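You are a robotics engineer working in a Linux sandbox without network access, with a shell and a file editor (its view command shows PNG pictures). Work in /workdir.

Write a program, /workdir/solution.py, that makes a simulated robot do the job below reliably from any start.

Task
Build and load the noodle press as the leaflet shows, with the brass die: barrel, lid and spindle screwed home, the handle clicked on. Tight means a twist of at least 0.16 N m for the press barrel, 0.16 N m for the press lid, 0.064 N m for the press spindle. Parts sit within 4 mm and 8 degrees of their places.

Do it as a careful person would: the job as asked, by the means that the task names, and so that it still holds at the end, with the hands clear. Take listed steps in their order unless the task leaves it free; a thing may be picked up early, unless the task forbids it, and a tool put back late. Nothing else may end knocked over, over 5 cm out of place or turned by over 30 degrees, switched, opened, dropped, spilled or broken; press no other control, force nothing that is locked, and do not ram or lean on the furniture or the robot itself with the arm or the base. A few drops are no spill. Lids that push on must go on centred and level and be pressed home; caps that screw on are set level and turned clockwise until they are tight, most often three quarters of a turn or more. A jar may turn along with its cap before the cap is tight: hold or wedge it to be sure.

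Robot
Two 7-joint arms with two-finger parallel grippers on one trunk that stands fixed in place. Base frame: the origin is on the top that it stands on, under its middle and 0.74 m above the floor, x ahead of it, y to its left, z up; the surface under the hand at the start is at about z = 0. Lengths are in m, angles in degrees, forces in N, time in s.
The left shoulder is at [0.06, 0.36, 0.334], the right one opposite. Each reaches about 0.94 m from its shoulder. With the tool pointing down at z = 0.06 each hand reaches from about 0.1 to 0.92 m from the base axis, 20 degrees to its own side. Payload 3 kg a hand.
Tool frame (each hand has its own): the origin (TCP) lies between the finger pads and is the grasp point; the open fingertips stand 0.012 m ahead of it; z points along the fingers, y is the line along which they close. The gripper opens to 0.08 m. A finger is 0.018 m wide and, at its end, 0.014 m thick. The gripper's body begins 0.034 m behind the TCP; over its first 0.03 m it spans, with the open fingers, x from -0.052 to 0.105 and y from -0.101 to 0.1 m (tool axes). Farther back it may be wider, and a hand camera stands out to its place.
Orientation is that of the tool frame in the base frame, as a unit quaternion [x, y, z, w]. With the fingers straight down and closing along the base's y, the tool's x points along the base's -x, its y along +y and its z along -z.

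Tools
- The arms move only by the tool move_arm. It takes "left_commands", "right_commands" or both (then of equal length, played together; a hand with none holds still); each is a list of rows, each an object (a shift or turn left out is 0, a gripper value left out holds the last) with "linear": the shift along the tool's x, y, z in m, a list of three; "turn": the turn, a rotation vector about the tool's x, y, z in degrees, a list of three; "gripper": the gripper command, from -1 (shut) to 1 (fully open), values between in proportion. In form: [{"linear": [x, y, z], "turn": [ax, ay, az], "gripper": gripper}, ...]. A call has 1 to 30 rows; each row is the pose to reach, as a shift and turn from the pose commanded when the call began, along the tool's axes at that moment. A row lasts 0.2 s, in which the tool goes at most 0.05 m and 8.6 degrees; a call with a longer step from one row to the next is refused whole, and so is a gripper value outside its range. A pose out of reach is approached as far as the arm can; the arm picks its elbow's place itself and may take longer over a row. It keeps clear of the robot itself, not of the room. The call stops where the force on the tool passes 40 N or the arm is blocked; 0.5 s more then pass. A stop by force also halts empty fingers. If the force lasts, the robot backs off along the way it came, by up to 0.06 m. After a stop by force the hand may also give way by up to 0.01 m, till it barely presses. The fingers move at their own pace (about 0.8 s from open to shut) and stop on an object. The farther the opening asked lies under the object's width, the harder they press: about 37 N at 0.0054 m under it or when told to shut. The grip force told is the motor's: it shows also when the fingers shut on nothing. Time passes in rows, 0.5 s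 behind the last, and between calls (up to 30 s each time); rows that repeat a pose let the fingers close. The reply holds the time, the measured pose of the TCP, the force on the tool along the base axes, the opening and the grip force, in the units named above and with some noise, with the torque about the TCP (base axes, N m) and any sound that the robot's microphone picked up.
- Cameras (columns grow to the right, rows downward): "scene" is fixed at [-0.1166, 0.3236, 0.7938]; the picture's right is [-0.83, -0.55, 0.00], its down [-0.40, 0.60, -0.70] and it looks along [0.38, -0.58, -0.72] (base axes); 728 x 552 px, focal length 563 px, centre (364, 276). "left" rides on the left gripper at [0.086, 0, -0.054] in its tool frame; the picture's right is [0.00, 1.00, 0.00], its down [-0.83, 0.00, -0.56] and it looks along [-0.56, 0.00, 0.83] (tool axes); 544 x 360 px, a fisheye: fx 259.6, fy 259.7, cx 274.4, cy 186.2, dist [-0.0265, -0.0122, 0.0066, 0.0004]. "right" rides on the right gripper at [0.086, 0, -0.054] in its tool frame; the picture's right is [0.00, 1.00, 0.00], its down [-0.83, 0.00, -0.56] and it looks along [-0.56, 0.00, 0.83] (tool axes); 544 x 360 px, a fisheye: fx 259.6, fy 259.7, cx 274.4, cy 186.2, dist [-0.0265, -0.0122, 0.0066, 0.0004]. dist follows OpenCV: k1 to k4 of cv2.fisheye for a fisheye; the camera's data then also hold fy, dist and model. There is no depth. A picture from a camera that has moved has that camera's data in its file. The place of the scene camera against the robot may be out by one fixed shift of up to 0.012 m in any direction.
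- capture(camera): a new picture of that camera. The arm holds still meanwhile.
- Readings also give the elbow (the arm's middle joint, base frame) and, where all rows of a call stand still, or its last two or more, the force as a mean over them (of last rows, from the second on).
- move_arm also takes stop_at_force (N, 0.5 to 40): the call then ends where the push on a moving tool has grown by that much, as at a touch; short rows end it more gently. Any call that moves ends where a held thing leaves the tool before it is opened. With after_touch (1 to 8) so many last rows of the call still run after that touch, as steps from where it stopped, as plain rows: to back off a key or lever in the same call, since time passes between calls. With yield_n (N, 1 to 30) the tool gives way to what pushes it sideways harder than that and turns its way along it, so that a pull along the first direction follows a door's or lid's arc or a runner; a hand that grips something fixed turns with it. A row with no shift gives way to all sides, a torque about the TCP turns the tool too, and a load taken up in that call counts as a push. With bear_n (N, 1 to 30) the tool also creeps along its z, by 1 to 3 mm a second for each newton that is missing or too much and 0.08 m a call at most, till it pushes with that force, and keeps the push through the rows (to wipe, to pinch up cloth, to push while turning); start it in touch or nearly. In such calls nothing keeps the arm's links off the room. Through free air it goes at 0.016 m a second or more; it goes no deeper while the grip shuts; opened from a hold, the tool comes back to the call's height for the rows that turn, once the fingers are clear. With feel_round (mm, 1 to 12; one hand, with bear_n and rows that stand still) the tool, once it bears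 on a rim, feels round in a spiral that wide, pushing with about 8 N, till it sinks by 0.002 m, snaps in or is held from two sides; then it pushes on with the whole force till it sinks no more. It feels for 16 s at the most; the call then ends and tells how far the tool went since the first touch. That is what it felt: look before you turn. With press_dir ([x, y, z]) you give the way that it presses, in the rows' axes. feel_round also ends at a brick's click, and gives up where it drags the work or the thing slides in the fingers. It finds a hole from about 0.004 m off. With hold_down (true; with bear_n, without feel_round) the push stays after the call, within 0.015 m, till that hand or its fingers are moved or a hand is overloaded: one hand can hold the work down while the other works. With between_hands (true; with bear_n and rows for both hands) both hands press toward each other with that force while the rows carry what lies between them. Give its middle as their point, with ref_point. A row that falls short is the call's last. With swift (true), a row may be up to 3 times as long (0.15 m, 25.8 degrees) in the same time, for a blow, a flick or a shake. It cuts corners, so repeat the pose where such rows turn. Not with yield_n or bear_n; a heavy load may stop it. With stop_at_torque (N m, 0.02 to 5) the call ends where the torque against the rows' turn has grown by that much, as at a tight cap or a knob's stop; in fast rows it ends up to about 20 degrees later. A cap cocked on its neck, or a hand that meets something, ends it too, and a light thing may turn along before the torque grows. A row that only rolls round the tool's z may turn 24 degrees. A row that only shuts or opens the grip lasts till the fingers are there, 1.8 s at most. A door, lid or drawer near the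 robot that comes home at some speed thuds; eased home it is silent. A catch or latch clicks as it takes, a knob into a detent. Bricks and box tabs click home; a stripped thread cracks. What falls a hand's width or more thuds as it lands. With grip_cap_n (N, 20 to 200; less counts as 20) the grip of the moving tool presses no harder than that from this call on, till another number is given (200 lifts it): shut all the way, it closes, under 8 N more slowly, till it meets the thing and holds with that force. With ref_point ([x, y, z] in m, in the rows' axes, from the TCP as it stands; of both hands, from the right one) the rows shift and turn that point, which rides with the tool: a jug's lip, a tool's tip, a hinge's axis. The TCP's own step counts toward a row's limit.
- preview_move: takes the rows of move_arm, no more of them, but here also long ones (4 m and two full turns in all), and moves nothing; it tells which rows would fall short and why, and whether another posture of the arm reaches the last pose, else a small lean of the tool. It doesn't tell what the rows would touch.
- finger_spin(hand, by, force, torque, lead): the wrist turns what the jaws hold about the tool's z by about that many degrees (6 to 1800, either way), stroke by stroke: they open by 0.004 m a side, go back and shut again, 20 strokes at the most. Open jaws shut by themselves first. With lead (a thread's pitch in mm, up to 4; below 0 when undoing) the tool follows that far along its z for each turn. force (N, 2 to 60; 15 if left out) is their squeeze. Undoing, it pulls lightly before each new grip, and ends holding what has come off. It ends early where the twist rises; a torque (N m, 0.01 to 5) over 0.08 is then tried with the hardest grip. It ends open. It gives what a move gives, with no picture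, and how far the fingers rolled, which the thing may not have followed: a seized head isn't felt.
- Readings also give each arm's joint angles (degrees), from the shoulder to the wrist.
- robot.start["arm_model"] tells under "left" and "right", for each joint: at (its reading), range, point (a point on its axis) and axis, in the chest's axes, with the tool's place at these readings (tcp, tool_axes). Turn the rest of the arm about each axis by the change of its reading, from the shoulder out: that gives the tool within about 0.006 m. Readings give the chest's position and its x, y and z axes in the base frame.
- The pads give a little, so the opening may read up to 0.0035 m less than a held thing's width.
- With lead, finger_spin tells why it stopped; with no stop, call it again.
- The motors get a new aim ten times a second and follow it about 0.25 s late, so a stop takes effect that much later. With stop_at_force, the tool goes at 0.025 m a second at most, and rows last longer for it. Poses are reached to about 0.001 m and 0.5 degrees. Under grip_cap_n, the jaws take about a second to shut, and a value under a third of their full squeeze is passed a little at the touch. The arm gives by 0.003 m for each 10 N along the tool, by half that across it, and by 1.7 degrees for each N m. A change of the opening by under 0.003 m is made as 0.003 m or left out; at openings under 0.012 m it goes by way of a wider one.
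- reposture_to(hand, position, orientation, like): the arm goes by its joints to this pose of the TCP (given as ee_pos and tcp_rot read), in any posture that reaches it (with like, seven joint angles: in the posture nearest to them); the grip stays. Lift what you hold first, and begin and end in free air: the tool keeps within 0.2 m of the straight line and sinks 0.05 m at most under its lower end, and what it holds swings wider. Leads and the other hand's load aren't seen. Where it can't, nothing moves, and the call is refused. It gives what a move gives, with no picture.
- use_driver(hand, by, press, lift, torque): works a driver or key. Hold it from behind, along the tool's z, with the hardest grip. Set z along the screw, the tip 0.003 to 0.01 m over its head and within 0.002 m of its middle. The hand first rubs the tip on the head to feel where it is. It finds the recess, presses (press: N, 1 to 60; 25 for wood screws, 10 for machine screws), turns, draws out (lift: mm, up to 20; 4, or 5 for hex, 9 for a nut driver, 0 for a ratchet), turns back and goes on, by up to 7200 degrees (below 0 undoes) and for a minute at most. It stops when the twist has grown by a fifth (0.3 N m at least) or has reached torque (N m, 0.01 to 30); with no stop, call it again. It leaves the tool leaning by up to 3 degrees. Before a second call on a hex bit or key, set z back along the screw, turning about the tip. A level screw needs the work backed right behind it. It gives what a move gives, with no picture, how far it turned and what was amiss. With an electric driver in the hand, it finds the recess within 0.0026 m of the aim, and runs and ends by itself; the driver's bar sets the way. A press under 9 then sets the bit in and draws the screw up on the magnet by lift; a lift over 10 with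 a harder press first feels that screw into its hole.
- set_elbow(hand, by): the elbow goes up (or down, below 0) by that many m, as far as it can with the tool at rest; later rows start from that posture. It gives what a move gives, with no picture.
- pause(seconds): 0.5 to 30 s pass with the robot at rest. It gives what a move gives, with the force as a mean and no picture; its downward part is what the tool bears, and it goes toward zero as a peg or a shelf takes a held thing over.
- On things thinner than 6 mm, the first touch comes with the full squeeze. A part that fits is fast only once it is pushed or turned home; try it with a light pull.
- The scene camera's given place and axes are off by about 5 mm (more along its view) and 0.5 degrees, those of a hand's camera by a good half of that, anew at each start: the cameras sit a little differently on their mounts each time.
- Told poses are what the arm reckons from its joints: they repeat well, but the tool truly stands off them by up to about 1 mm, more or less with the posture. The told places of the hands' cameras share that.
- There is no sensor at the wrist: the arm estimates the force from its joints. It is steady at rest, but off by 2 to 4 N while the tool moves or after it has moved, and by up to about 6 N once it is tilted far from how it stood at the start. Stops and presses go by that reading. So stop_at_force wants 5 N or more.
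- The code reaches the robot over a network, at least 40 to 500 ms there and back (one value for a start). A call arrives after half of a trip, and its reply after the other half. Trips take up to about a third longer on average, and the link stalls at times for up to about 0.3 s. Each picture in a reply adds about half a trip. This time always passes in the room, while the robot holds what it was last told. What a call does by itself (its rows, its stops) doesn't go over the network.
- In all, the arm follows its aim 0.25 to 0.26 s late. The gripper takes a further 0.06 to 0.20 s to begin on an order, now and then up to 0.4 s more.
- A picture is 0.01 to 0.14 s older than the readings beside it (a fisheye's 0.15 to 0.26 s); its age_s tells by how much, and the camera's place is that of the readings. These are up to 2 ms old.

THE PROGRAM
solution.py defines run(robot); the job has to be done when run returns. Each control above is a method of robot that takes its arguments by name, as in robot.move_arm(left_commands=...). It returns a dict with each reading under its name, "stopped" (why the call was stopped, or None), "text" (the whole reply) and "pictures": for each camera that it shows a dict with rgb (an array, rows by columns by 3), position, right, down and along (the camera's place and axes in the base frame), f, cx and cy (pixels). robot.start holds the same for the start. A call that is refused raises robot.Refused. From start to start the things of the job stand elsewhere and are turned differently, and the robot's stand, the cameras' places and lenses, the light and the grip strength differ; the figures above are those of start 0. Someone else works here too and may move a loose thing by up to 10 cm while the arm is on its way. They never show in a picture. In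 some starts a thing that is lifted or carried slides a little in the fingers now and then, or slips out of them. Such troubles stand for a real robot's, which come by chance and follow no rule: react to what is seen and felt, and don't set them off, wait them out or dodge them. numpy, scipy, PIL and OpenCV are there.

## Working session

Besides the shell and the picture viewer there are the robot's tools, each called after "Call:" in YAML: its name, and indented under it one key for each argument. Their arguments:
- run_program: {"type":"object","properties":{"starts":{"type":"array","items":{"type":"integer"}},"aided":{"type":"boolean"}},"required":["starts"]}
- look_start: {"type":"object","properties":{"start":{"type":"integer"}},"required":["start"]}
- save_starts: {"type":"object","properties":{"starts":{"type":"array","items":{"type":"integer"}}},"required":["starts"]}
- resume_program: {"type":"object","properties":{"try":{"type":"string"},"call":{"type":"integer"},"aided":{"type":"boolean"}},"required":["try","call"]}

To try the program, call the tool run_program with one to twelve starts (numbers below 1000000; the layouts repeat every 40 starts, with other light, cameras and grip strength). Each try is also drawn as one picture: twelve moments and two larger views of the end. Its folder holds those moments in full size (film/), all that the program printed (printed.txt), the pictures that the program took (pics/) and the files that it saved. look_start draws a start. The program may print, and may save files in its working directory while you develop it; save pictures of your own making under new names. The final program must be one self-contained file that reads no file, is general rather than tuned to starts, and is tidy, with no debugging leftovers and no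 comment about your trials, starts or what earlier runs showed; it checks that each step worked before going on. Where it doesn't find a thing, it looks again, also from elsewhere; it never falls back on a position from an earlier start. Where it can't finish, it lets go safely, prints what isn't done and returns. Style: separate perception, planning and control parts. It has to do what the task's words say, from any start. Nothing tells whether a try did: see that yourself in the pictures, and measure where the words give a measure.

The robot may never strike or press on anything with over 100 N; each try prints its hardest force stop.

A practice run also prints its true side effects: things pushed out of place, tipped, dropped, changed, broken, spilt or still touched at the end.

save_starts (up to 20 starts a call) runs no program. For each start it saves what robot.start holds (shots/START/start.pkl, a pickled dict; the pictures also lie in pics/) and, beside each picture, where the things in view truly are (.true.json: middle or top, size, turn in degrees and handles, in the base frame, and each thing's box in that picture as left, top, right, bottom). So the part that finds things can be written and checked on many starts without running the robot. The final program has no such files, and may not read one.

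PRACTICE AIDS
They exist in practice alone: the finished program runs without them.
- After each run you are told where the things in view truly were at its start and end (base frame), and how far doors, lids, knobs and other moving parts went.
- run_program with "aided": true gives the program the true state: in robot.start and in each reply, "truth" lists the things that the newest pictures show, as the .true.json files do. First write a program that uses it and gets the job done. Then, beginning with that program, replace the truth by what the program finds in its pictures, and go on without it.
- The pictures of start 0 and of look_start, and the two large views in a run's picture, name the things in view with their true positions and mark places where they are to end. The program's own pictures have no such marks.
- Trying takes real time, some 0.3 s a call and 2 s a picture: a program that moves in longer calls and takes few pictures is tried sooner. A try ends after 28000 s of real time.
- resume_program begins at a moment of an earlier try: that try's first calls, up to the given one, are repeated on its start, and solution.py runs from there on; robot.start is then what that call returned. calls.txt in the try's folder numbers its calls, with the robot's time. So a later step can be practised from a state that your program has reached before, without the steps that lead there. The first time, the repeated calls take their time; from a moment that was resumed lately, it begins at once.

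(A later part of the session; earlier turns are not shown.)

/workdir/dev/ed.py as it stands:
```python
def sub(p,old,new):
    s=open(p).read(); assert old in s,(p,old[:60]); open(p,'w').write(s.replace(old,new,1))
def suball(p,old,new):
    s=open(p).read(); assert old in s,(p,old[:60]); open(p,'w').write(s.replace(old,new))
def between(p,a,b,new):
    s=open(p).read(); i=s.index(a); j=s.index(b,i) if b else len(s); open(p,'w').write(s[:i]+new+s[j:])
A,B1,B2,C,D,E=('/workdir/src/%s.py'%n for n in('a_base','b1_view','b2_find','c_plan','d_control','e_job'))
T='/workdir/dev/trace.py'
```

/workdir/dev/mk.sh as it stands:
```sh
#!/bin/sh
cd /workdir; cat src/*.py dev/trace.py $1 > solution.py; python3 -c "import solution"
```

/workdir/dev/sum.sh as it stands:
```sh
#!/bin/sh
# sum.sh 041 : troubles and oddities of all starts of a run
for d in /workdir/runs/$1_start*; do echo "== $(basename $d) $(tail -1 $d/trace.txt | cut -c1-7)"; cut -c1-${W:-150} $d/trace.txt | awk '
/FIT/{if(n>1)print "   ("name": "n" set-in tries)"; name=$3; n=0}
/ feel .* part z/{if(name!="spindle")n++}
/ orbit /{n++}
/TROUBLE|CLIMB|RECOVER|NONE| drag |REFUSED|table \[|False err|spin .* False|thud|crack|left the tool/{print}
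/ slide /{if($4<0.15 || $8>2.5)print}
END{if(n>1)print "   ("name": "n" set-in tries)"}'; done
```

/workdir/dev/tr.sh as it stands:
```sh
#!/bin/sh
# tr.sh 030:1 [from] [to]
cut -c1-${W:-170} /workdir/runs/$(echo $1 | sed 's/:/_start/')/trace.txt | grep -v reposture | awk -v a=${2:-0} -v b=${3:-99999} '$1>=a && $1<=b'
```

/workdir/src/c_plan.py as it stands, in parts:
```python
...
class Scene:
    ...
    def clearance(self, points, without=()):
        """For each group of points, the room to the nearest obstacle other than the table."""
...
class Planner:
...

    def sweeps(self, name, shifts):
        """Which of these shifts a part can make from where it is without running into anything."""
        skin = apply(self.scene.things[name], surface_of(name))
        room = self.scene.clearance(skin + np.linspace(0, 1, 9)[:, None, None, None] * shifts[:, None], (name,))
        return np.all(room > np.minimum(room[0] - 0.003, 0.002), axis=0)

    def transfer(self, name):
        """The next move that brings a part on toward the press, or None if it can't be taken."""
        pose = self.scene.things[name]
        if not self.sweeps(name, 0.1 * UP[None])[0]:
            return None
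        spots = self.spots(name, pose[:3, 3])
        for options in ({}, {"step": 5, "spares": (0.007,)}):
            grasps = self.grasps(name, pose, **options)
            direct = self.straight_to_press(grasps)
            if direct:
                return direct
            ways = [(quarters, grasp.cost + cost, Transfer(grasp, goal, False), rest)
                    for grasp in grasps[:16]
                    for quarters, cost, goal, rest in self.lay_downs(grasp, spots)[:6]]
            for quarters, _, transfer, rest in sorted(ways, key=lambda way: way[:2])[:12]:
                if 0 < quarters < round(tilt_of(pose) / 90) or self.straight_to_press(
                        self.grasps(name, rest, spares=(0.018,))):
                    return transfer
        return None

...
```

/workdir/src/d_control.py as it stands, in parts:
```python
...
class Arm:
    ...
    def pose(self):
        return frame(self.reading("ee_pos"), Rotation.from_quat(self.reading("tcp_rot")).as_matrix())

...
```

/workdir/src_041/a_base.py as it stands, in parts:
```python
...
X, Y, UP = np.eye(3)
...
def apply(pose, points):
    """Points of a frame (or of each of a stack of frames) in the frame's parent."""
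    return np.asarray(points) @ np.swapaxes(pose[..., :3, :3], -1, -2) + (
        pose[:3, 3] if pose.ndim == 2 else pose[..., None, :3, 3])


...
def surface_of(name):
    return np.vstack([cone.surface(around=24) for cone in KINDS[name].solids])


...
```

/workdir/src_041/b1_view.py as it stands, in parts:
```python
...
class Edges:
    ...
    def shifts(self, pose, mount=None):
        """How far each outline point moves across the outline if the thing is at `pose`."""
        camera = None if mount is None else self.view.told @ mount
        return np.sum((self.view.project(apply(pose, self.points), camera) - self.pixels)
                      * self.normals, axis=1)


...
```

```bash
cd /workdir; cat src/e_job.py
```

```text
# =============================================================================================
# The job
# =============================================================================================

class Lookout:
    """Takes the cameras where they are needed, and keeps the scene up to date."""

    LEAST_SCORE = 0.07
    LOOKALIKES = {"die": 0.43, "lid": 0.15, "spindle": 0.22}
    SWEEPS = ((0.35, 0), (0.45, 40), (0.38, -40))

    def __init__(self, scene, planner, mover):
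        self.scene, self.planner, self.mover = scene, planner, mover
        self.finder = Finder(scene)

    def view_from(self, arm, pose):
        self.mover.travel(arm, pose)
        return arm.view()

    def accept(self, name, sighting):
        """Note a sighting if it is good enough; until the clutter is charted, that means better
        than anything that merely looks like the thing."""
        good = sighting.score > max(self.LEAST_SCORE,
                                    0 if self.scene.clutter else self.LOOKALIKES.get(name, 0))
        if good:
            self.scene.things[name] = sighting.pose
        return good

    def spot(self, name, chart, expected=None):
        """Look for a part on a chart, and for what it stands in.  Returns whether it was found."""
        if name in CARRIERS:
            carrier = CARRIERS[name][0]
            self.accept(carrier, self.finder.find(carrier, chart, self.scene.things.get(carrier)))
        return self.accept(name, self.finder.find(name, chart, expected))

    def sweep(self, ahead, swing):
        """Views of the whole table, half of them by each hand."""
        views = []
        for arm in self.mover.ready_first:
            own = [self.view_from(arm, frame((ahead, arm.side * y, 0.36),
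                                             hand_axes((swing - 90) * arm.side, -21)))
                   for y in (-0.04, 0.14, 0.32, 0.5)]
            arm.eye.wood = wood_tone(own)
            views += own
        return views

    def survey(self):
        """Find everything on the table, and learn how each camera sits on its hand."""
        views = []
        for sweep in self.SWEEPS:
            views += self.sweep(*sweep)
            chart = Chart(views)
            if all([self.accept(name, self.finder.find(name, chart))
                    for name in KINDS if name not in self.scene.things]):
                break
        if "stand" not in self.scene.things:
            raise Trouble("the stand is not to be seen")
        self.scene.clutter = Clutter(chart, self.scene.fixed + self.scene.cones(KINDS))
        self.calibrate()
        for name, pose in list(self.scene.things.items()):
            if name != "stand":
                self.accept(name, self.finder.settle(name, pose, views))

    def calibrate(self):
        neck, views = apply(self.scene.things["stand"], 0.06 * UP), []
        for arm in self.mover.ready_first:
            for swing, reach in ((-90, 0.155), (0, 0.155), (0, 0.22), (90, 0.155), (45, 0.29)):
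                pose = self.planner.viewpoint(arm, neck, reach, swing - 90 * arm.side)
                if pose is not None:
                    views.append(self.view_from(arm, pose))
        self.scene.things["stand"], support = calibrate(self.scene.things["stand"], views)
        if support < 0.3:
            raise Trouble("the cameras can't make out the stand")

    def views_of(self, place, reach, lean):
        """Views of a place from two sides, by the hand that is already out if it can."""
        for arm in self.mover.ready_first:
            poses = [self.planner.viewpoint(arm, place, reach, swing - 60 * arm.side, lean, 45)
                     for swing in (-50, 50)]
            if all(pose is not None for pose in poses):
                return [self.view_from(arm, pose) for pose in poses]
        return []

    def search(self, name, near=None):
        """Find a part that is not where it was thought to be, first nearby and then everywhere."""
        views = [] if near is None else self.views_of((*near[:2], 0.0), 0.35, -20)
        if views and self.spot(name, Chart(views, near, (0.2, 0.2))):
            return
        if near is not None and self.search_press(name):
            return
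        for sweep in self.SWEEPS:
            views += self.sweep(*sweep)
            if self.spot(name, Chart(views)):
                return
        raise Trouble(f"the {name} is not to be seen")

    def search_press(self, name):
        """Look for a part on the press, in its place or caught on the rim."""
        part = PARTS[name]
        poses = [self.scene.on_axis(height, HANDLE_YAW) for height in (part.home, part.rim)]
        views = self.views_of(middle_of(name, poses[1]), 0.2, 0)
        if not views:
            return False
        best = max((self.finder.on_press(name, pose, views) for pose in poses),
                   key=lambda sighting: sighting.score)
        if name == "dough" and best.score < 0.2 and self.finder.loaded(views[0]):
            best = Sighting(poses[0], 1.0)
        if best.score < 0.2:
            return False
        self.scene.things[name] = best.pose
        if best.pose[2, 3] < (part.rim + part.seat) / 2 + 0.001:
            self.scene.mount(name, best.pose)
        return True

    def confirm(self, arm, name):
        """Look closely for a part where it was last seen.  Returns whether it is around there."""
        pose = self.scene.things[name]
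        return self.spot(name, Chart([arm.view()], middle_of(name, pose), (0.12, 0.12)), pose)

    def at_home(self, arm, name):
        """Whether the hand's camera shows a part all the way down in its place on the press."""
        if name == "dough":
            return self.finder.loaded(arm.view())
        home = self.scene.on_axis(PARTS[name].home, heading(self.scene.things[name][:3, 0]))
        sighting = self.finder.on_press(name, home, [arm.view()])
        return sighting.support > 0.25 and distance(sighting.pose, home) < 0.003


class Handler:
    """Picks parts up, carries them and sets them down."""

    OFFSETS = [np.zeros(3)] + [radius * level(first + angle) for radius, first in ((0.0018, 0), (0.0032, 30))
                               for angle in (0, 180, 60, 240, 120, 300)]

    def __init__(self, scene, planner, mover, lookout):
        self.scene, self.planner, self.mover, self.lookout = scene, planner, mover, lookout
        self.finder = lookout.finder

    def bring(self, name):
        """Take a part to its place on the press, by way of the table if it has to be regripped."""
        for _ in range(5):
            transfer = self.take(name)
            arm, goal = transfer.grasp.arm, transfer.goal
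            if transfer.to_press:
                self.set_in(arm, goal)
                return
            self.lay_down(arm, goal)
            self.lookout.search(name, goal[:3, 3])
        raise Trouble(f"the {name} could not be turned upright")

    def take(self, name):
        """Look closely at a part and pick it up.  Returns the transfer that this begins."""
        if name not in self.scene.things:
            self.lookout.search(name)
        for _ in range(6):
            transfer = self.planner.transfer(name)
            if transfer is None:
                self.drag(name)
                continue
            if self.approach(transfer.grasp):
                self.close_on(transfer.grasp)
                return transfer
        raise Trouble(f"the {name} keeps turning up elsewhere")

    def approach(self, grasp):
        """Hover over a part and look again.  Returns whether the grasp, slightly corrected, still
        holds good."""
        arm, name, planned = grasp.arm, grasp.name, grasp.tool
        self.planner.failures.append(planned)
        self.mover.travel(arm, shifted(planned, Planner.HOVER * UP))
        if not self.lookout.confirm(arm, name):
            self.lookout.search(name, self.scene.things[name][:3, 3])
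            return False
        grasp.tool = self.scene.things[name] @ np.linalg.inv(grasp.in_hand)
        if not alike(grasp.tool, planned, 0.005, 6):
            self.planner.failures.pop()
            return False
        return arm.reaches([grasp.tool, shifted(grasp.tool, (Planner.HOVER + 0.02) * UP)])

    def drag(self, name):
        """Draw a part that the fingers can't get around out into the open."""
        arm, tool, shift = self.planner.drag(name)
        self.mover.travel(arm, shifted(tool, Planner.HOVER * UP))
        arm.open_to(Planner.DRAG_OPENING)
        arm.move(shifted(tool, 0.012 * UP), 0.02)
        if arm.feel(tool[2, 3] - 0.012, 5):
            arm.wipe(shift, 4)
        arm.rise(Planner.HOVER)
        self.lookout.search(name, tool[:3, 3] + shift)

    def close_on(self, grasp):
        """Go down around a part, grip it, see that it sits between the fingers, and lift it."""
        arm, name, pose = grasp.arm, grasp.name, self.scene.things[grasp.name]
        arm.open_to(grasp.opening)
        arm.descend(grasp.tool)
        if not (arm.grip_softly if name == "dough" else arm.grip)(PARTS[name].width):
            raise Trouble(f"the fingers did not get hold of the {name}")
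        closing = grasp.tool[:3, 1]
        pose = shifted(pose, (arm.pose - grasp.tool)[:3, 3] @ closing * closing)
        grasp.view = arm.view()
        if name != "dough":
            sighting = self.finder.gripped(name, pose, grasp.view)
            if sighting.support < 0.15 or distance(sighting.pose, pose) > 0.0045:
                raise Trouble(f"the {name} does not sit between the fingers as it should")
        grasp.in_hand, arm.grasp = np.linalg.inv(arm.pose) @ pose, grasp
        arm.rise(0.04)

    def carry(self, arm, goal):
        """Take the held part to a pose.  Returns how it sits in the fingers there."""
        grasp = arm.grasp
        self.mover.travel(arm, goal @ np.linalg.inv(grasp.in_hand))
        self.planner.failures.clear()
        return self.seating(arm)

    def seating(self, arm):
        """The held part's pose in the tool's frame, allowing for how it has slid since the grip."""
        grasp, view = arm.grasp, arm.view()
        slide = self.finder.slide(grasp.name, grasp.in_hand, grasp.view, view)
        if slide.support < 0.08:
            raise Trouble(f"the {grasp.name} has shifted too far in the fingers")
        in_hand = grasp.in_hand if alike(slide.pose, grasp.in_hand, 0.0008, 1.5) else slide.pose
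        if grasp.name == "spindle":
            hanging = self.finder.hanging("spindle", arm.pose @ in_hand, view)
            if hanging.support > 0.25:
                return np.linalg.inv(arm.pose) @ hanging.pose
        return in_hand

    def lay_down(self, arm, goal):
        grasp = arm.grasp
        tool = goal @ np.linalg.inv(self.carry(arm, shifted(goal, 0.04 * UP)))
        arm.move(shifted(tool, 0.01 * UP), 0.01)
        arm.feel(tool[2, 3] - (0 if grasp.name == "dough" else 0.001), 6)
        arm.open_to(grasp.opening)
        arm.rise(Planner.HOVER)

    def set_in(self, arm, goal):
        """Lower the held part into its place, feeling for it if it catches on the rim."""
        name, part = arm.grasp.name, PARTS[arm.grasp.name]
        depth = part.rim - part.seat
        beyond = 0 if name in ("dough", "piston") else 0.006
        in_hand = self.carry(arm, shifted(goal, (depth + 0.02) * UP))
        for offset in self.OFFSETS:
            seated = shifted(goal, offset) @ np.linalg.inv(in_hand)
            above = shifted(seated, (depth + 0.004) * UP)
            arm.move_exactly(above)
            arm.feel(seated[2, 3] - beyond, part.push)
            if name == "spindle":
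                entered = self.start_thread(arm, above, in_hand)
            else:
                inside = seated[2, 3] + min(depth - 0.002, 0.006)
                if arm.pose[2, 3] > inside and name != "dough" and not offset.any():
                    arm.feel_round(part.push)
                entered = arm.pose[2, 3] < inside
            if entered:
                self.scene.mount(name, goal)
                arm.open_to(part.width + 0.012)
                arm.rise(0.05)
                return
            arm.move(shifted(above, 0.012 * UP), 0.01)
            in_hand = self.seating(arm)
        raise Trouble(f"the {name} does not go into its place")

    def start_thread(self, arm, above, in_hand):
        """Turn the spindle by hand, and try with a light pull whether its thread has caught."""
        arm.orbit((arm.pose @ in_hand)[:3, 3], STARTING_TURN, 5)
        low = arm.aim
        if arm.feel(low[2, 3] + 0.006, 7):
            arm.move(low)
            return True
        arm.rise(0.01)
        self.mover.travel(arm, shifted(above, 0.012 * UP))
        return False

    def let_go(self, arm):
        """Put back whatever the hand holds, and lift it clear."""
        if arm.grasp and arm.holds():
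            arm.back_off(0.02)
            self.lay_down(arm, self.scene.things[arm.grasp.name])
        else:
            arm.open_to(arm.gap + 0.012)
            arm.back_off(np.clip(0.36 - arm.aim[2, 3], 0, Planner.HOVER))


class Job:
    """Builds the press, part by part, and checks every step."""

    ATTEMPTS = 9

    def __init__(self, robot):
        self.link = Link(robot)
        self.arms = [Arm(self.link, name) for name in ("left", "right")]
        self.scene = Scene([arm.kinematics.shoulder for arm in self.arms])
        self.planner = Planner(self.scene, self.arms)
        self.mover = Mover(self.planner, self.arms)
        self.lookout = Lookout(self.scene, self.planner, self.mover)
        self.handler = Handler(self.scene, self.planner, self.mover, self.lookout)

    def run(self):
        missing = list(PARTS)
        try:
            for arm in self.arms:
                arm.open_to(0.08)
                arm.rise(max(0.36 - arm.aim[2, 3], 0))
            self.lookout.survey()
            while missing:
                self.fit(missing[0])
                del missing[0]
        except Trouble as trouble:
            print(f"Stopped, as {trouble}.")
        self.withdraw()
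        print(f"Not fitted: {', '.join(missing)}." if missing else "The press is built and loaded.")

    def withdraw(self):
        for arm in self.arms:
            try:
                if not arm.parked:
                    self.handler.let_go(arm)
                    self.mover.park(arm)
            except Trouble as trouble:
                print(f"The {arm.name} arm stays where it is, as {trouble}.")

    def fit(self, name):
        for attempt in range(self.ATTEMPTS):
            try:
                if attempt:
                    self.recover(name)
                if name not in self.scene.press:
                    self.handler.bring(name)
                self.secure(name)
                return
            except Trouble as trouble:
                print(f"Trying again, as {trouble}.")
        raise Trouble(f"the {name} could not be fitted")

    def recover(self, name):
        """Free the hand, and find out where the part is now."""
        arm = self.mover.ready_first[0]
        last = arm.pose if arm.grasp and not arm.holds() else self.scene.things.get(name)
        if not arm.parked:
            self.handler.let_go(arm)
        if name in self.scene.press:
            self.scene.press.remove(name)
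            if self.lookout.search_press(name):
                return
        self.lookout.search(name, None if last is None else last[:3, 3])

    def secure(self, name):
        """Make a part that has been set in fast, and see that it is home."""
        if PARTS[name].pitch:
            self.screw_home(name)
        elif name == "handle":
            self.click_on()
        elif name == "die":
            self.tamp(name)
        if not self.lookout.at_home(self.look_down_on(name), name):
            if PARTS[name].pitch:
                self.unscrew(name)
            elif name == "piston":
                self.tamp(name)
            raise Trouble(f"the {name} is not all the way home")
        self.scene.things[name][2, 3] = PARTS[name].home

    def look_down_on(self, name):
        """An arm whose camera is over a part on the press."""
        arm = self.mover.ready_first[0]
        if np.linalg.norm((arm.aim - self.scene.things[name])[:2, 3]) > 0.01 or tilt_of(arm.aim) < 140:
            arm, tool = self.planner.from_above(name, self.mover.ready_first)
            self.mover.travel(arm, shifted(tool, 0.05 * UP))
        return arm

    def reach_around(self, name):
        """Put a hand's open fingers around a part that sits on the press.  Returns the arm."""
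        arm, tool = self.planner.from_above(name, self.mover.ready_first)
        self.mover.travel(arm, shifted(tool, 0.05 * UP))
        arm.open_to(PARTS[name].width + 0.016)
        arm.descend(tool)
        return arm

    def tamp(self, name):
        """Push a part that may stick in its seat down with the fingertips."""
        part = PARTS[name]
        arm, tool = self.planner.from_above(name, self.mover.ready_first)
        self.mover.travel(arm, shifted(tool, 0.05 * UP))
        arm.open_to(Planner.DRAG_OPENING)
        down = part.seat + KINDS[name].height + FINGERTIP
        arm.feel(down - 0.003 * (name == "die"), part.push)
        if name == "die" and arm.pose[2, 3] > down + 0.0018:
            arm.feel_round(part.push)
        proud = arm.pose[2, 3] > down + 0.0018
        arm.rise(0.03)
        arm.open_to(part.width + 0.012)
        if proud:
            raise Trouble(f"the {name} stands proud of its seat")

    def leave(self, arm, name):
        arm.open_to(PARTS[name].width + 0.016)
        arm.rise(0.05)

    def screw_home(self, name):
        part, arm = PARTS[name], self.reach_around(name)
        tight = any(arm.spin(0.43 * part.thread, part.pitch, part.torque) for _ in range(3))
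        self.leave(arm, name)
        if not tight:
            raise Trouble(f"the {name} does not get tight")

    def unscrew(self, name):
        """Back a part off that has jammed on its thread, and leave it level on its seat."""
        part, arm = PARTS[name], self.reach_around(name)
        arm.spin(-part.thread, -part.pitch, 2 * part.torque)
        arm.feel(arm.aim[2, 3] - 0.006, part.push)
        self.leave(arm, name)

    def click_on(self):
        """Turn the handle crosswise, press it down, and try it with a light pull."""
        part, pose = PARTS["handle"], self.scene.things["handle"]
        arm = self.reach_around("handle")
        if not arm.grip(part.width):
            raise Trouble("the fingers did not get hold of the handle")
        swing = wrap(HANDLE_YAW - heading(pose[:3, 0]), 180)
        arm.move(frame(arm.aim[:3, 3], turn(UP, swing) @ arm.aim[:3, :3]))
        pose[:3, :3] = turn(UP, HANDLE_YAW)
        start = arm.aim
        arm.feel(start[2, 3] - 0.02, 32)
        pressed = shifted(start, (arm.pose[2, 3] - start[2, 3]) * UP)
        arm.move(pressed)
        fast = arm.feel(pressed[2, 3] + 0.006, 7)
        arm.move(pressed)
        self.leave(arm, "handle")
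        if not fast:
            raise Trouble("the handle did not click on")


def run(robot):
    Job(robot).run()
```

```bash
cd /workdir; cat src/a_base.py
```

```text
"""Build and load the noodle press: die, barrel, dough, piston, lid, spindle, handle.

The file has five parts: geometry and shapes, perception (hand cameras only), planning,
control, and the job itself.  Lengths are in metres and angles in degrees.  A pose is a
4 x 4 matrix.  A part's pose has its origin in the middle of its underside and z along its axis.
"""
from copy import copy
from dataclasses import dataclass, replace
from functools import cache, cached_property

import cv2
import numpy as np
from scipy import ndimage
from scipy.optimize import least_squares
from scipy.spatial.transform import Rotation

# =============================================================================================
# Geometry and shapes
# =============================================================================================

X, Y, UP = np.eye(3)


def unit(v):
    return v / np.maximum(np.linalg.norm(v, axis=-1, keepdims=True), 1e-12)


def turn(axis, degrees):
    return Rotation.from_rotvec(np.radians(degrees) * np.asarray(axis, float)).as_matrix()


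def frame(position=(0, 0, 0), axes=None):
    pose = np.eye(4)
    pose[:3, 3] = position
    if axes is not None:
        pose[:3, :3] = axes
    return pose


def shifted(pose, offset):
    moved = np.array(pose)
    moved[..., :3, 3] += offset
    return moved


def apply(pose, points):
    """Points of a frame (or of each of a stack of frames) in the frame's parent."""
    return np.asarray(points) @ np.swapaxes(pose[..., :3, :3], -1, -2) + (
        pose[:3, 3] if pose.ndim == 2 else pose[..., None, :3, 3])


def heading(v):
    return np.degrees(np.arctan2(v[..., 1], v[..., 0]))


def level(degrees):
    """The horizontal unit vector with this heading."""
    return np.array([np.cos(np.radians(degrees)), np.sin(np.radians(degrees)), 0.0])


def wrap(degrees, period=360.0):
    return (degrees + period / 2) % period - period / 2


def tilt_of(pose):
    return float(np.degrees(np.arccos(np.clip(pose[2, 2], -1, 1))))


def angle_between(a, b):
    return float(np.degrees(Rotation.from_matrix(a[:3, :3].T @ b[:3, :3]).magnitude()))


def distance(a, b):
    return float(np.linalg.norm(a[:3, 3] - b[:3, 3]))


def alike(a, b, metres, degrees):
    return distance(a, b) < metres and angle_between(a, b) < degrees


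def hand_axes(yaw, lean=0.0):
    """Fingers down, camera looking toward `yaw`; `lean` swings the fingertips that way too."""
    return turn(UP, yaw) @ turn(Y, -lean) @ np.diag([-1.0, 1.0, -1.0])


@dataclass(frozen=True)
class Cone:
    """A solid of revolution between two points, with a radius at each."""
    start: tuple
    end: tuple
    start_radius: float
    end_radius: float

    def placed(self, pose):
        return Cone(tuple(apply(pose, self.start)), tuple(apply(pose, self.end)),
                    self.start_radius, self.end_radius)

    def padded(self, margin):
        axis = unit(np.subtract(self.end, self.start))
        return Cone(tuple(self.start - margin * axis), tuple(self.end + margin * axis),
                    self.start_radius + margin, self.end_radius + margin)

    def clearance(self, points):
        """Roughly the signed distance of points from the surface."""
        span = np.subtract(self.end, self.start)
        length = np.linalg.norm(span)
        offset = points - self.start
        along = offset @ (span / length)
        across = np.sqrt(np.maximum(np.einsum("...i,...i", offset, offset) - along ** 2, 0))
        radius = np.interp(along, (0, length), (self.start_radius, self.end_radius))
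        side, face = across - radius, np.abs(along - length / 2) - length / 2
        outside = np.hypot(np.maximum(side, 0), np.maximum(face, 0))
        return outside + np.minimum(np.maximum(side, face), 0)

    def cross_axes(self):
        axis = unit(np.subtract(self.end, self.start))
        first = unit(np.cross(axis, UP if abs(axis[2]) < 0.9 else X))
        return axis, first, np.cross(axis, first)

    def surface(self, rings=3, around=12):
        _, first, second = self.cross_axes()
        t = np.linspace(0, 1, rings)[:, None, None]
        phi = np.linspace(0, 2 * np.pi, around, endpoint=False)[None, :, None]
        middle = (1 - t) * np.array(self.start) + t * np.array(self.end)
        radius = (1 - t) * self.start_radius + t * self.end_radius
        return (middle + radius * (np.cos(phi) * first + np.sin(phi) * second)).reshape(-1, 3)


def drum(radius, bottom, top, top_radius=None, at=(0, 0)):
    return Cone((*at, bottom), (*at, top), radius, top_radius or radius)


def ring(radius, height, at=(0, 0)):
    """A circle, from its radius and height in millimetres."""
    return drum(radius / 1000, height / 1000 - 0.0001, height / 1000, at=at)


def lathe(*profile):
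    """The cones of a turned part, from its profile: pairs of radius and height in millimetres."""
    return tuple(drum(r0 / 1000, z0 / 1000, z1 / 1000, r1 / 1000)
                 for (r0, z0), (r1, z1) in zip(profile, profile[1:]) if z1 > z0)


LEGS = (0, 120, 240)


def stand_legs():
    cones = []
    for leg in LEGS:
        hip, knee, ankle = (tuple(r * level(leg) + z * UP)
                            for r, z in ((0.036, 0.056), (0.058, 0.049), (0.071, 0.004)))
        cones += [Cone(hip, knee, 0.007, 0.007), Cone(knee, ankle, 0.007, 0.007),
                  drum(0.017, 0, 0.005, at=0.078 * level(leg)[:2])]
    return tuple(cones)


def handle_grips():
    cones = []
    for way in (1, -1):
        root, swell, end = ((way * x, 0, 0.0125) for x in (0.012, 0.067, 0.074))
        cones += [Cone(root, swell, 0.007, 0.011), Cone(swell, end, 0.011, 0.0075)]
    return tuple(cones)


def hexagonal(radius, bottom, top):
    """The edges of a hexagonal prism, as thin rods; two of its corners lie on the x axis."""
    corners = [[tuple(radius * level(angle) + height * UP) for angle in range(0, 420, 60)]
               for height in (bottom, top)]
    pairs = [pair for row in corners for pair in zip(row, row[1:])] + list(zip(*corners))[:6]
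    return tuple(Cone(a, b, 0.0001, 0.0001) for a, b in pairs)


@dataclass(frozen=True)
class Kind:
    """What is known beforehand of a kind of thing."""
    colour: str
    solids: tuple         # a few cones that enclose it
    edges: tuple = ()     # the cones whose rims and flanks show in a picture, if not its solids
    plain: tuple = ()     # the cones that show its colour, if not its solids
    core: tuple = ()      # cones that hide what is behind them, but have no edges of their own
    rests: tuple = (0,)   # the angles about its x axis at which it can rest, the likeliest first
    period: int = 0       # the turn about its axis after which it looks the same; 0 if it is round

    @property
    def height(self):
        return max(cone.end[2] for cone in self.solids)


KINDS = {
    "stand": Kind(
        "red", lathe((40, 55), (40, 63), (26, 63), (26, 72)) + stand_legs(),
        edges=(*lathe((39.7, 54.7), (39.7, 62.7)), ring(25.8, 72.2),
               *(ring(3.8, 7.5, 0.086 * level(leg)[:2]) for leg in LEGS)),
        plain=stand_legs(), period=120),
    "saucer": Kind("steel", lathe((40, 0), (50, 13)), edges=(ring(50, 13),)),
    "block": Kind("beech", lathe((35, 0), (35, 30))),
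    "die": Kind(
        "brass", lathe((22, 0), (22, 14)), edges=lathe((21, 0), (22, 1), (22, 13), (21, 14)),
        plain=lathe((9, 10), (9, 14)), rests=(0, 90)),
    "barrel": Kind(
        "steel", lathe((29, 0), (29, 19), (25.5, 19), (25.5, 92)),
        edges=(*lathe((29, 0), (29, 19), (25.6, 19), (25.6, 91), (24.6, 92)),
               ring(22.8, 92), ring(26, 0.1)),
        rests=(92.7, 0, 180)),
    "dough": Kind("cream", lathe((20, 0), (20, 60)), edges=lathe((20, 0.5), (20, 58.5)),
                  rests=(0, 90)),
    "piston": Kind(
        "blue", lathe((22, 0), (22, 24)),
        edges=lathe((19.8, 0), (21.8, 2), (21.8, 23), (20.8, 24)), rests=(0, 90)),
    "lid": Kind(
        "red", lathe((29, 0), (29, 27), (12, 27), (12, 37)),
        edges=(*lathe((28, 0), (29, 1), (29, 25.5), (27, 27.5), (12, 27.5), (12, 37)),
               ring(5.9, 37), ring(26, 0.1)),
        rests=(0, 90, 180)),
    "spindle": Kind(
        "steel", lathe((6, 0), (6, 72), (10.5, 72), (10.5, 86), (5, 86), (5, 100)),
        edges=(*lathe((5.8, 0), (5.8, 72)), *hexagonal(0.0115, 0.072, 0.086),
               *lathe((5, 86), (5, 99), (4, 100))),
        plain=lathe((6, 40), (6, 84), (10, 84), (10, 86), (5, 86), (5, 100)),
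        core=lathe((10.3, 72.5), (10.3, 85.5)), rests=(86.7,), period=60),
    "handle": Kind(
        "walnut", lathe((13, 0), (13, 23)) + handle_grips(),
        edges=(*lathe((13, 0), (13, 21), (11, 23)), ring(5.5, 0.1), *handle_grips()),
        plain=handle_grips(), rests=(0, 90, 180), period=180),
}


def box_points(xs, ys, zs):
    return np.stack(np.meshgrid(xs, ys, zs), -1).reshape(-1, 3)


FINGERTIP = 0.012


def finger_bodies(opening):
    """The corners of the convex pieces of both fingers, in the tool's frame."""
    pad = box_points((-0.009, 0.009), (0.0, 0.014), (FINGERTIP, -0.008))
    shank = np.vstack([box_points((-0.010, 0.010), (0.003, 0.017), (-0.004,)),
                       box_points((-0.011, 0.011), (0.014, 0.028), (-0.016, -0.034))])
    return [(body + opening / 2 * Y) * (1, side, 1) for body in (pad, shank) for side in (1, -1)]


def cones_of(name, pose):
    return [cone.placed(pose) for cone in KINDS[name].solids]


@cache
def surface_of(name):
    return np.vstack([cone.surface(around=24) for cone in KINDS[name].solids])


def middle_of(name, pose):
    return apply(pose, KINDS[name].height / 2 * UP)


def on_table(name, axes, place):
    """The pose of a thing with these axes that touches the table with its middle over `place`."""
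    pose = frame(axes=axes)
    lowest = apply(pose, surface_of(name))[:, 2].min()
    return shifted(pose, (*(place[:2] - middle_of(name, pose)[:2]), -lowest))


def resting(name, rest, yaw=0.0, place=(0.0, 0.0)):
    return on_table(name, turn(UP, yaw) @ turn(X, rest), place)


class Trouble(Exception):
    """A step did not work out; the message says how."""
```

```bash
cd /workdir; cat > /tmp/e1.py <<'EOF'
exec(open('/workdir/dev/ed.py').read())
sub(C, '''    def sweeps(self, name, shifts):
        """Which of these shifts a part can make from where it is without running into anything."""
        skin = apply(self.scene.things[name], surface_of(name))
        room = self.scene.clearance(skin + np.linspace(0, 1, 9)[:, None, None, None] * shifts[:, None], (name,))
''', '''    def sweeps(self, name, shifts, without=()):
        """Which of these shifts a part can make from where it is without running into anything."""
        skin = apply(self.scene.things[name], surface_of(name))
        stages = np.linspace(0 * shifts, shifts, 9)[:, :, None]
        room = self.scene.clearance(skin + stages, (name, *without))
''')
sub(C, '''        if not self.sweeps(name, 0.1 * UP[None])[0]:
            return None
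''', '''        if pose[2, 3] < 0.05 and not self.sweeps(name, 0.1 * UP[None], ("block", "saucer"))[0]:
            return None
''')
EOF
python3 /tmp/e1.py; dev/mk.sh; python3 dev/r7.py 1 1 032:0 041:11 | cut -c1-200 | head -20; dev/sum.sh 044 | cut -c1-170 | head -60
```

```text
032:0 
041:11  han*(0.12,-0.20): c4.8
28 0
== 044_start11 2487.2 
 310.0   spin left False [309.8, 39.0, 139.9]
 340.4   spin left False [309.3, 40.5, 137.8]
 576.8   spin left False [309.9, 40.1, 166.2]
 605.5   spin left False [309.6, 40.3, 163.9]
 635.1  plan spindle NONE
 635.1  drag spindle left [427.6, -132.4, 118.0] [-52.0, 30.0, 0.0] lean 0 cpu 5.0
 665.7  plan spindle NONE
 665.7  drag spindle left [426.9, -133.2, 118.0] [-60.0, 0.0, 0.0] lean 0 cpu 4.4
 696.8  plan spindle NONE
 696.8  drag spindle left [427.1, -133.4, 118.0] [-52.0, 30.0, 0.0] lean 0 cpu 4.9
 728.5  plan spindle NONE
 728.5  drag spindle left [427.4, -133.3, 118.0] [-52.0, 30.0, 0.0] lean 0 cpu 5.1
 760.6  plan spindle NONE
 760.6  drag spindle left [427.4, -133.4, 118.0] [-60.0, 0.0, 0.0] lean 0 cpu 5.0
 792.6  plan spindle NONE
 792.6  drag spindle left [427.0, -133.2, 118.0] [-52.0, 30.0, 0.0] lean 0 cpu 4.5
 823.9 TROUBLE the spindle keeps turning up elsewhere
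 823.9 RECOVER spindle [0.354, -0.099, 0.26]
 839.4  plan spindle NONE
 839.4  drag spindle left [427.2, -133.7, 118.0] [30.0, 52.0, 0.0] lean 0 cpu 4.8
 871.0  plan spindle NONE
 871.0  drag spindle left [427.5, -133.5, 118.0] [30.0, 52.0, 0.0] lean 0 cpu 4.9
 902.6  plan spindle NONE
 902.6  drag spindle left [427.6, -133.1, 118.0] [30.0, 52.0, 0.0] lean 0 cpu 4.9
 934.2  plan spindle NONE
 934.2  drag spindle left [427.7, -133.5, 118.0] [30.0, 52.0, 0.0] lean 0 cpu 4.6
 965.5  plan spindle NONE
 965.5  drag spindle left [427.6, -133.4, 118.0] [30.0, 52.0, 0.0] lean 0 cpu 4.4
 996.8  plan spindle NONE
 996.8  drag spindle left [427.9, -133.4, 118.0] [30.0, 52.0, 0.0] lean 0 cpu 4.9
1028.5 TROUBLE the spindle keeps turning up elsewhere
1028.5 RECOVER spindle [0.436, -0.077, 0.26]
1044.0  plan spindle NONE
1044.0  drag spindle left [427.6, -133.7, 118.0] [30.0, 52.0, 0.0] lean 0 cpu 4.5
1075.9  plan spindle NONE
1075.9  drag spindle left [427.7, -133.3, 118.0] [30.0, 52.0, 0.0] lean 0 cpu 5.1
1107.6  plan spindle NONE
1107.6  drag spindle left [427.8, -133.4, 118.0] [30.0, 52.0, 0.0] lean 0 cpu 5.1
1139.8  plan spindle NONE
1139.8  drag spindle left [427.6, -133.4, 118.0] [-52.0, -30.0, 0.0] lean 0 cpu 4.9
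1172.1  plan spindle NONE
1172.1  drag spindle left [426.9, -133.5, 118.0] [-30.0, -52.0, 0.0] lean 0 cpu 5.1
1204.2  plan spindle NONE
1204.2  drag spindle left [427.0, -133.6, 118.0] [-60.0, 0.0, 0.0] lean 0 cpu 5.0
1236.0 TROUBLE the spindle keeps turning up elsewhere
1236.0 RECOVER spindle [0.347, -0.13, 0.259]
1251.7  plan spindle NONE
1251.7  drag spindle left [427.3, -133.6, 118.0] [-60.0, 0.0, 0.0] lean 0 cpu 5.1
1283.8  plan spindle NONE
1283.8  drag spindle left [427.2, -133.3, 118.0] [-52.0, 30.0, 0.0] lean 0 cpu 5.2
1315.9  plan spindle NONE
1315.9  drag spindle left [427.0, -133.1, 118.0] [-52.0, 30.0, 0.0] lean 0 cpu 4.8
1347.3  plan spindle NONE
1347.3  drag spindle left [427.3, -133.3, 118.0] [-60.0, 0.0, 0.0] lean 0 cpu 4.5
1379.0  plan spindle NONE
1379.0  drag spindle left [427.1, -133.3, 118.0] [-60.0, 0.0, 0.0] lean 0 cpu 4.3
1410.0  plan spindle NONE
1410.0  drag spindle left [427.0, -133.2, 118.0] [-52.0, 30.0, 0.0] lean 0 cpu 4.8
1441.6 TROUBLE the spindle keeps turning up elsewhere
```

```bash
cd /workdir; W=170 dev/tr.sh 044:12 0 720 | cut -c1-170 | head -150
```

```text
 135.2    preview left hand would fall short: row 25, 26, 27, 28, 29, 30 (row 25: the arm would meet the robot's body; short by 0.002 m and 53.0 degrees; another posture 
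 135.2   no cross left [0.42, 0.44, 0.36] [-12.0, -33.0, -0.0, 147.0, -0.0, 67.0, -12.0] -> [0.23, 0.14, 0.13] [49.0, -15.0, 0.0, 169.0, 13.0, 40.0, -157.0]
 171.6  press [210.6, 140.8, 0.0] [-2.5, 4.6, -1.3] [-1.1, 1.4, -0.8]
 171.6 FIT die
 171.6  plan die right press lean 15->15 open 0.062 cost 2.2 cpu 0.3
 187.0    preview right hand would fall short: row 24, 25, 26, 27, 28, 29, 30 (row 24: the arm would meet the robot's body; short by 0.008 m and 92.0 degrees; another pos
 187.0   no cross right [0.42, -0.44, 0.36] [-12.0, -33.0, -0.0, 147.0, -0.0, 66.0, -12.0] -> [0.11, 0.12, 0.08] [84.0, 18.0, -0.0, 140.0, -40.0, 22.0, -74.0]
 199.9  see 18 die 0.79 True err [-0.6, 0.2, 0.0] tilt 0/0
 216.9  gripped 19 0.69/1.00 moved [-0.3, 0.0, -0.1] 0.0 deg err [-0.8, -0.4, 0.0] tilt 0/0 gap 0.0430 
 224.8  slide 20 0.54 [0.1, 0.0, 0.1] 0.4 deg err [-0.6, -0.2, -0.9] tilt 1/0 (before err [-0.6, -0.3, -0.8] tilt 0/0)
 230.7   feel True to 0.0811 at [209.9, 140.6, 90.6] part z 0.0705 [1.9, 1.8, -1.0]
 239.8    move_arm stopped in row 1 (right hand): it sank and bears again, or is held from two sides; the commanded pose is now the measured one  
 239.8   round [-0.4, -0.7, -3.6] [209.5, 139.9, 87.0] part z 0.0669 [1.1, 0.1, -0.2]
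 262.1   feel False to 0.0900 at [210.6, 141.0, 93.0]  [-1.3, -2.7, 9.7]
 265.6  on_press 21 0.66/0.98 moved [-0.0, -0.0, -0.9] 0.0 deg err [0.6, 0.8, 0.9] tilt 0/0 gap 0.0561 
 265.6 FIT barrel
 265.6  plan barrel right press lean 15->78 open 0.069 cost 2.0 cpu 0.5
 274.3  see 22 barrel 0.21 True err [1.4, -0.6, 0.7] tilt 93/93
 286.0  gripped 23 0.30/1.00 moved [-0.5, 0.0, -0.1] 0.0 deg err [1.9, -0.7, 0.7] tilt 93/93 gap 0.0499 
 288.7    preview right hand would fall short: row 23, 24, 25, 26, 27, 28, 29, 30 (row 23: the arm would meet the other arm; short by 0.004 m and 108.0 degrees; another p
 288.7   no cross right [0.38, 0.23, 0.07] [71.0, 44.0, -14.0, 94.0, 32.0, 50.0, 57.0] -> [0.21, 0.14, 0.14] [59.0, 54.0, 0.0, 76.0, 34.0, 120.0, -154.0]
 296.7    preview right hand would fall short: row 22, 23, 24, 25, 26, 27, 28, 29, 30 (row 22: joint 7 at its end (1 is at the shoulder); short by 0.001 m and 59.0 degree
 296.7   no cross right [0.21, 0.14, 0.4] [77.0, -7.0, -4.0, 116.0, -0.0, 71.0, 74.0] -> [0.21, 0.14, 0.14] [59.0, 54.0, 0.0, 76.0, 34.0, 120.0, -154.0]
 296.7 TROUBLE there is no free way for the right arm
 296.7 RECOVER barrel [0.21, 0.141, 0.4]
 304.6  slide 24 0.52 [-0.0, 0.0, -0.0] 0.0 deg err [1.2, -0.6, -0.2] tilt 93/93 (before err [1.2, -0.6, -0.2] tilt 93/93)
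 311.1   feel False to 0.0270 at [379.6, 228.3, 28.3] part z 0.0302 [-0.2, -0.1, 4.8]
 326.6  see 26 barrel 0.32 True err [1.0, 0.2, 0.7] tilt 93/93
 326.6  plan barrel right press lean 15->78 open 0.069 cost 2.0 cpu 0.5
 335.9  see 27 barrel 0.07 False err [26.3, -2.3, 18.0] tilt 180/93
 348.6  see 29 barrel 0.26 True err [1.2, 0.1, -0.3] tilt 93/93
 348.6  plan barrel right table [0.273, 0.337, 0.03] tilt 93 lean 0->0 open 0.069 cost 2.7 cpu 1.1
 355.6  see 30 barrel 0.31 True err [-1.7, 1.3, -0.3] tilt 93/93
 369.2  gripped 31 0.32/1.00 moved [-0.2, 0.0, 0.0] 0.0 deg err [-1.8, 2.5, -0.3] tilt 93/93 gap 0.0500 
 376.1  slide 32 0.70 [-0.1, -0.0, 0.1] 0.0 deg err [-2.2, 1.7, 0.3] tilt 93/93 (before err [-2.1, 1.6, 0.4] tilt 93/93)
 382.8   feel False to 0.0269 at [297.5, 302.9, 27.9] part z 0.0299 [1.8, 0.9, 2.4]
 401.6  see 34 barrel 0.30 True err [1.9, -1.1, -0.3] tilt 93/93
 401.6  plan barrel right press lean 45->48 open 0.069 cost 3.1 cpu 0.8
 416.1  see 35 barrel 0.30 True err [1.1, -1.2, -0.3] tilt 93/93
 423.9   feel True to 0.0271 at [310.8, 287.8, 33.8]  [1.9, -1.5, 3.3]
 423.9 TROUBLE the right hand met something on its way down
 423.9 RECOVER barrel [0.311, 0.288, 0.034]
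 440.8  see 37 barrel 0.29 True err [1.4, -0.3, 0.7] tilt 93/93
 440.8  plan barrel right press lean 30->63 open 0.069 cost 2.5 cpu 0.7
 448.9  see 38 barrel 0.52 True err [-0.2, 0.8, 0.7] tilt 93/93
 462.2  gripped 39 0.35/1.00 moved [-2.2, 0.0, 1.3] 0.0 deg err [-2.7, 2.9, 0.7] tilt 93/93 gap 0.0500 
 473.8  slide 40 0.58 [0.3, -0.0, 3.1] 1.9 deg err [-0.7, -1.1, -2.5] tilt 2/1 (before err [0.0, 0.0, -1.4] tilt 0/1)
 482.7   feel True to 0.1370 at [211.5, 141.6, 146.0] part z 0.0722 [1.8, 2.7, 3.0]
 520.5    finger_spin   310.0
 521.8    elbow [62.0, 14.0, 11.0, 133.0, -4.0, 34.0, 86.0] -> [62.0, 14.0, 11.0, 133.0, -4.0, 34.0, 86.0]
 521.8   spin right False [209.7, 139.8, 140.9]
 549.9    finger_spin   310.0
 551.2    elbow [52.0, 15.0, 21.0, 133.0, -9.0, 34.0, 40.0] -> [52.0, 15.0, 21.0, 133.0, -9.0, 34.0, 40.0]
 551.2   spin right False [209.6, 139.7, 138.3]
 585.4    finger_spin the twist at the wrist rose to the torque asked for  243.0
 587.1    elbow [33.0, 18.0, 39.0, 133.0, -19.0, 34.0, -52.0] -> [52.0, 15.0, 20.0, 133.0, -8.0, 33.0, -60.0]
 587.1   spin right True [209.9, 139.9, 135.9]
 590.9  on_press 41 0.40/0.29 moved [0.0, 0.0, 0.9] 0.0 deg err [0.6, 0.8, -0.9] tilt 0/0 gap 0.0669 
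 590.9 FIT dough
 590.9  plan dough left press lean 30->30 open 0.058 cost 2.7 cpu 0.5
 611.3  see 42 dough 0.37 True err [1.8, 1.2, 0.0] tilt 0/0
 628.9   soft 0.0372 1.3
 638.2  slide 44 0.51 [-0.2, -0.0, -0.6] 0.6 deg err [0.7, -1.2, 0.9] tilt 0/1 (before err [0.6, -1.1, 0.5] tilt 0/1)
 654.4   feel False to 0.1704 at [210.7, 140.9, 170.7] part z 0.1103 [0.3, -0.3, 0.2]
 658.2  loaded True
 658.2 FIT piston
 658.2  plan piston left press lean 15->15 open 0.062 cost 1.9 cpu 0.4
 668.1  see 46 piston 0.72 True err [1.2, 1.7, 0.0] tilt 0/0
 683.4  gripped 47 0.37/1.00 moved [-0.7, 0.0, -0.2] 0.0 deg err [-0.5, -0.0, 0.0] tilt 0/0 gap 0.0427 
 697.9  slide 48 0.68 [0.6, 0.0, -0.1] 0.8 deg err [-0.2, 0.2, 0.3] tilt 1/0 (before err [-0.1, -0.2, -0.0] tilt 0/0)
 708.2   feel False to 0.1694 at [210.1, 140.2, 168.8] part z 0.1434 [0.9, -1.2, 0.2]
 711.8  on_press 49 0.69/0.95 moved [0.0, 0.0, -0.2] 0.0 deg err [0.6, 0.8, 0.2] tilt 0/0 gap 0.0557 
 711.8 FIT lid
 711.8  plan lid right press lean 0->0 open 0.076 cost 1.5 cpu 0.5
```

```bash
cd /workdir; ls runs | tail -8; ls runs/044_start12 | head; grep -n -E " 42[0-9]\.[0-9]| 41[6-9]\.[0-9]" runs/044_start12/calls.txt | cut -c1-300 | head; cat dev/trace.py | head -150
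```

```text
041_start6
041_start8
042_start11
043_start11
044_start11
044_start12
044_start14
044_start15
calls.txt
film
film.png
log.pkl
pics
printed.txt
solution.py
trace.txt
179:179 416.1 s move_arm
180:180 416.6 s capture
181:181 417.7 s preview_move
182:182 418.9 s move_arm
183:183 420.6 s move_arm
184:184 423.9 s move_arm
185:185 425.2 s move_arm
186:186 427.1 s move_arm
187:187 427.7 s preview_move


# ---- development trace (not part of the final program) ----
import pickle, time, functools, traceback
_NAMES={'brass vermicelli die':'die','rice dough roll':'dough','press piston':'piston','press barrel':'barrel','press lid':'lid','press spindle':'spindle','press handle':'handle','dough saucer':'saucer','spindle block':'block'}
_LOG=[]; _TRUE={}; _OUT=open('trace.txt','w'); _J={}
def _t(*a):
    print('%6.1f'%(_J['job'].link.readings['time_s'] if 'job' in _J else 0),*a,file=_OUT,flush=True)
def _r(v,k=1000,n=1): return np.round(np.asarray(v,float)*k,n).tolist()
def _err(name,pose):
    t=_TRUE.get(name)
    if t is None: return '(not in view)'
    return 'err %s tilt %.0f/%s'%(_r(middle_of(name,pose)-t['centre']),tilt_of(pose),t['tilt'])+(' yaw %.0f/%s'%(heading(pose[:3,0]),t['yaw']) if name in('handle','spindle') else '')
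_call=Link.call
def _call2(self,tool,**kw):
    q0=self.readings.get(kw.get('hand','')+'_joint angles'); t0=self.readings['time_s']
    try: r=_call(self,tool,**kw)
    except Trouble as e:
        _t('   REFUSED',str(e)[:150],_r(q0 or [],1,0),_r(kw.get('like',[]),1,0),_r(kw.get('position',[]),1,2)); raise
    if tool=='capture':
        _TRUE.clear()
        for t in r.get('truth') or []:
            if t['name'] in _NAMES: _TRUE[_NAMES[t['name']]]=t
        a=next(a for a in _J['job'].arms if a.name==kw['camera']); p=dict(r['pictures'][a.name]); rgb=p.pop('rgb')
        st=[f.name for f in traceback.extract_stack() if f.name in('sweep','calibrate','search','search_press','confirm','close_on','seating','at_home')]
        _LOG.append(dict(tag=(st[-1] if st else '?')+' '+_J.get('name',''),arm=a.name,pic=p,png=cv2.imencode('.png',rgb)[1],truth=r.get('truth'),tool=a.pose,gap=a.gap,joints=a.joints,
                         mount=a.eye.mount.copy(),wood=a.eye.wood.copy(),things={k:v.copy() for k,v in _J['job'].scene.things.items()},mounted=list(_J['job'].scene.press),in_hand=a.grasp and a.grasp.in_hand.copy(),t=self.readings['time_s']))
    elif (r.get('stopped') and 'as was asked' not in r['stopped']) or r.get('heard') or tool=='finger_spin':
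        _t('  ',tool,(r.get('stopped') or '')[:(200 if 'feel_round' in kw else 75)],r.get('heard') or '',r.get('fingers rolled',''))
    elif tool=='set_elbow': _t('   elbow',_r(q0,1,0),'->',_r(r[kw['hand']+'_joint angles'],1,0))
    elif tool=='reposture_to': _t('   reposture',kw['hand'],_r(kw['position'],1,2),'from',_r(q0,1,0),'to',_r(kw['like'],1,0),'got',_r(r[kw['hand']+'_joint angles'],1,0),'%.1fs'%(r['time_s']-t0)) if abs(kw['position'][1])<.9 and abs(q0[2]+90)+abs(q0[1]+30)>3 else None
    elif tool=='preview_move' and 'fall short' in r['text']: _t('   preview',r['text'][:330].replace('\n',' '))
    return r
Link.call=_call2
def _wrap(cls,fn,before=None,after=None):
    f=getattr(cls,fn)
    def g(self,*a,**k):
        if before: before(self,*a,**k)
        t0=time.process_time(); r=f(self,*a,**k); _J['cpu']=time.process_time()-t0
        if after: after(self,r,*a,**k)
        return r
    setattr(cls,fn,g)
_wrap(Job,'fit',lambda s,n:(_J.update(name=n),_t('FIT',n)))
_wrap(Job,'recover',lambda s,n:_t('RECOVER',n,_r(min(s.arms,key=lambda a:a.parked).pose[:3,3],1,3)))
_wrap(Lookout,'accept',None,lambda s,r,n,x:_t(' see',len(_LOG)-1,n,'%.2f'%x.score,r,_err(n,x.pose)) if _J.get('name')==n or not r else None)
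_wrap(Lookout,'calibrate',None,lambda s,r:_t(' press',_r(s.scene.things['stand'][:3,3]),*[_r(a.eye.mount[:3,3]) for a in s.mover.arms]))
_wrap(Planner,'transfer',None,lambda s,r,n:_t(' plan',n,'NONE') if r is None else _t(' plan',n,r.grasp.arm.name,'press' if r.to_press else 'table %s tilt %.0f'%(_r(r.goal[:3,3],1,3),tilt_of(r.goal)),'lean %.0f->%.0f'%(180-tilt_of(r.grasp.tool),180-tilt_of(r.goal@np.linalg.inv(r.grasp.in_hand))),'open %.3f cost %.1f cpu %.1f'%(r.grasp.opening,r.grasp.cost,_J['cpu'])))
def _fit(tag):
    def f(s,r,n,pose,v):
        v=v[0] if isinstance(v,list) else v
        d=np.linalg.inv(v.tool)
        _t(' '+tag,len(_LOG)-1,'%.2f/%.2f'%(r.support,r.fill),'moved',_r((d@r.pose-d@pose)[:3,3]),'%.1f deg'%angle_between(pose,r.pose),_err(n,r.pose),'gap %.4f'%v.gap,'(before %s)'%_err(n,pose) if tag=='hanging' else '')
    return f
for _n in('gripped','hanging','on_press'): _wrap(Finder,_n,None,_fit(_n))
_wrap(Finder,'slide',None,lambda s,r,n,h,a,b:_t(' slide',len(_LOG)-1,'%.2f'%r.support,_r((r.pose-h)[:3,3]),'%.1f deg'%angle_between(r.pose,h),_err(n,b.tool@r.pose),'(before %s)'%_err(n,b.tool@h)))
_wrap(Finder,'loaded',None,lambda s,r,v:_t(' loaded',r))
_wrap(Planner,'drag',None,lambda s,r,n:_t(' drag',n,r[0].name,_r(r[1][:3,3]),_r(r[2]),'lean %.0f cpu %.1f'%(180-tilt_of(r[1]),_J['cpu'])))
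_wrap(Arm,'feel_round',lambda s,f:_J.update(p0=s.pose[:3,3]),lambda s,r,*a:_t('  round',_r(s.pose[:3,3]-_J['p0']),_r(s.pose[:3,3]),'part z %.4f'%(s.pose@s.grasp.in_hand)[2,3] if s.grasp else '',_r(s.reading('force'),1)))
_wrap(Mover,'cross',None,lambda s,r,a,g:None if r else _t('  no cross',a.name,_r(a.aim[:3,3],1,2),_r(a.joints,1,0),'->',_r(g[:3,3],1,2),_r(a.kinematics.posture(g),1,0)))
_wrap(Mover,'climb',lambda s,a:_t('  CLIMB',a.name,_r(a.aim[:3,3],1,2)))
_wrap(Arm,'wipe',None,lambda s,r,*a:_t('  wipe',_r(s.pose[:3,3]),_r(s.reading('force'),1)))
_wrap(Arm,'feel',None,lambda s,r,h,f,**k:_t('  feel',r,'to %.4f at'%h,_r(s.pose[:3,3]),'part z %.4f'%(s.pose@s.grasp.in_hand)[2,3] if s.grasp else '',_r(s.reading('force'),1)) if r or f!=12 else None)
_wrap(Arm,'grip_softly',None,lambda s,r,w:_t('  soft',s.gap,s.reading('finger_force')))
_wrap(Arm,'grip',None,lambda s,r,w:_t('  grip',r,s.gap,s.reading('finger_force'),_r(s.pose[:3,3]),_r(s.reading('force'),1)) if not r else None)
_wrap(Arm,'orbit',None,lambda s,r,*a:_t('  orbit',_r((s.pose@s.grasp.in_hand)[:3,3]),_r(s.reading('force'),1)))
_wrap(Arm,'spin',None,lambda s,r,*a:_t('  spin',s.name,r,_r(s.pose[:3,3])))
_Tr=Trouble.__init__
Trouble.__init__=lambda s,m:(_Tr(s,m),_t('TROUBLE',m[:140]))[0]
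def run(robot):
    _J['job']=Job(robot)
    try: _J['job'].run()
    finally:
        _t('END'); pickle.dump(_LOG,open('log.pkl','wb'))
```

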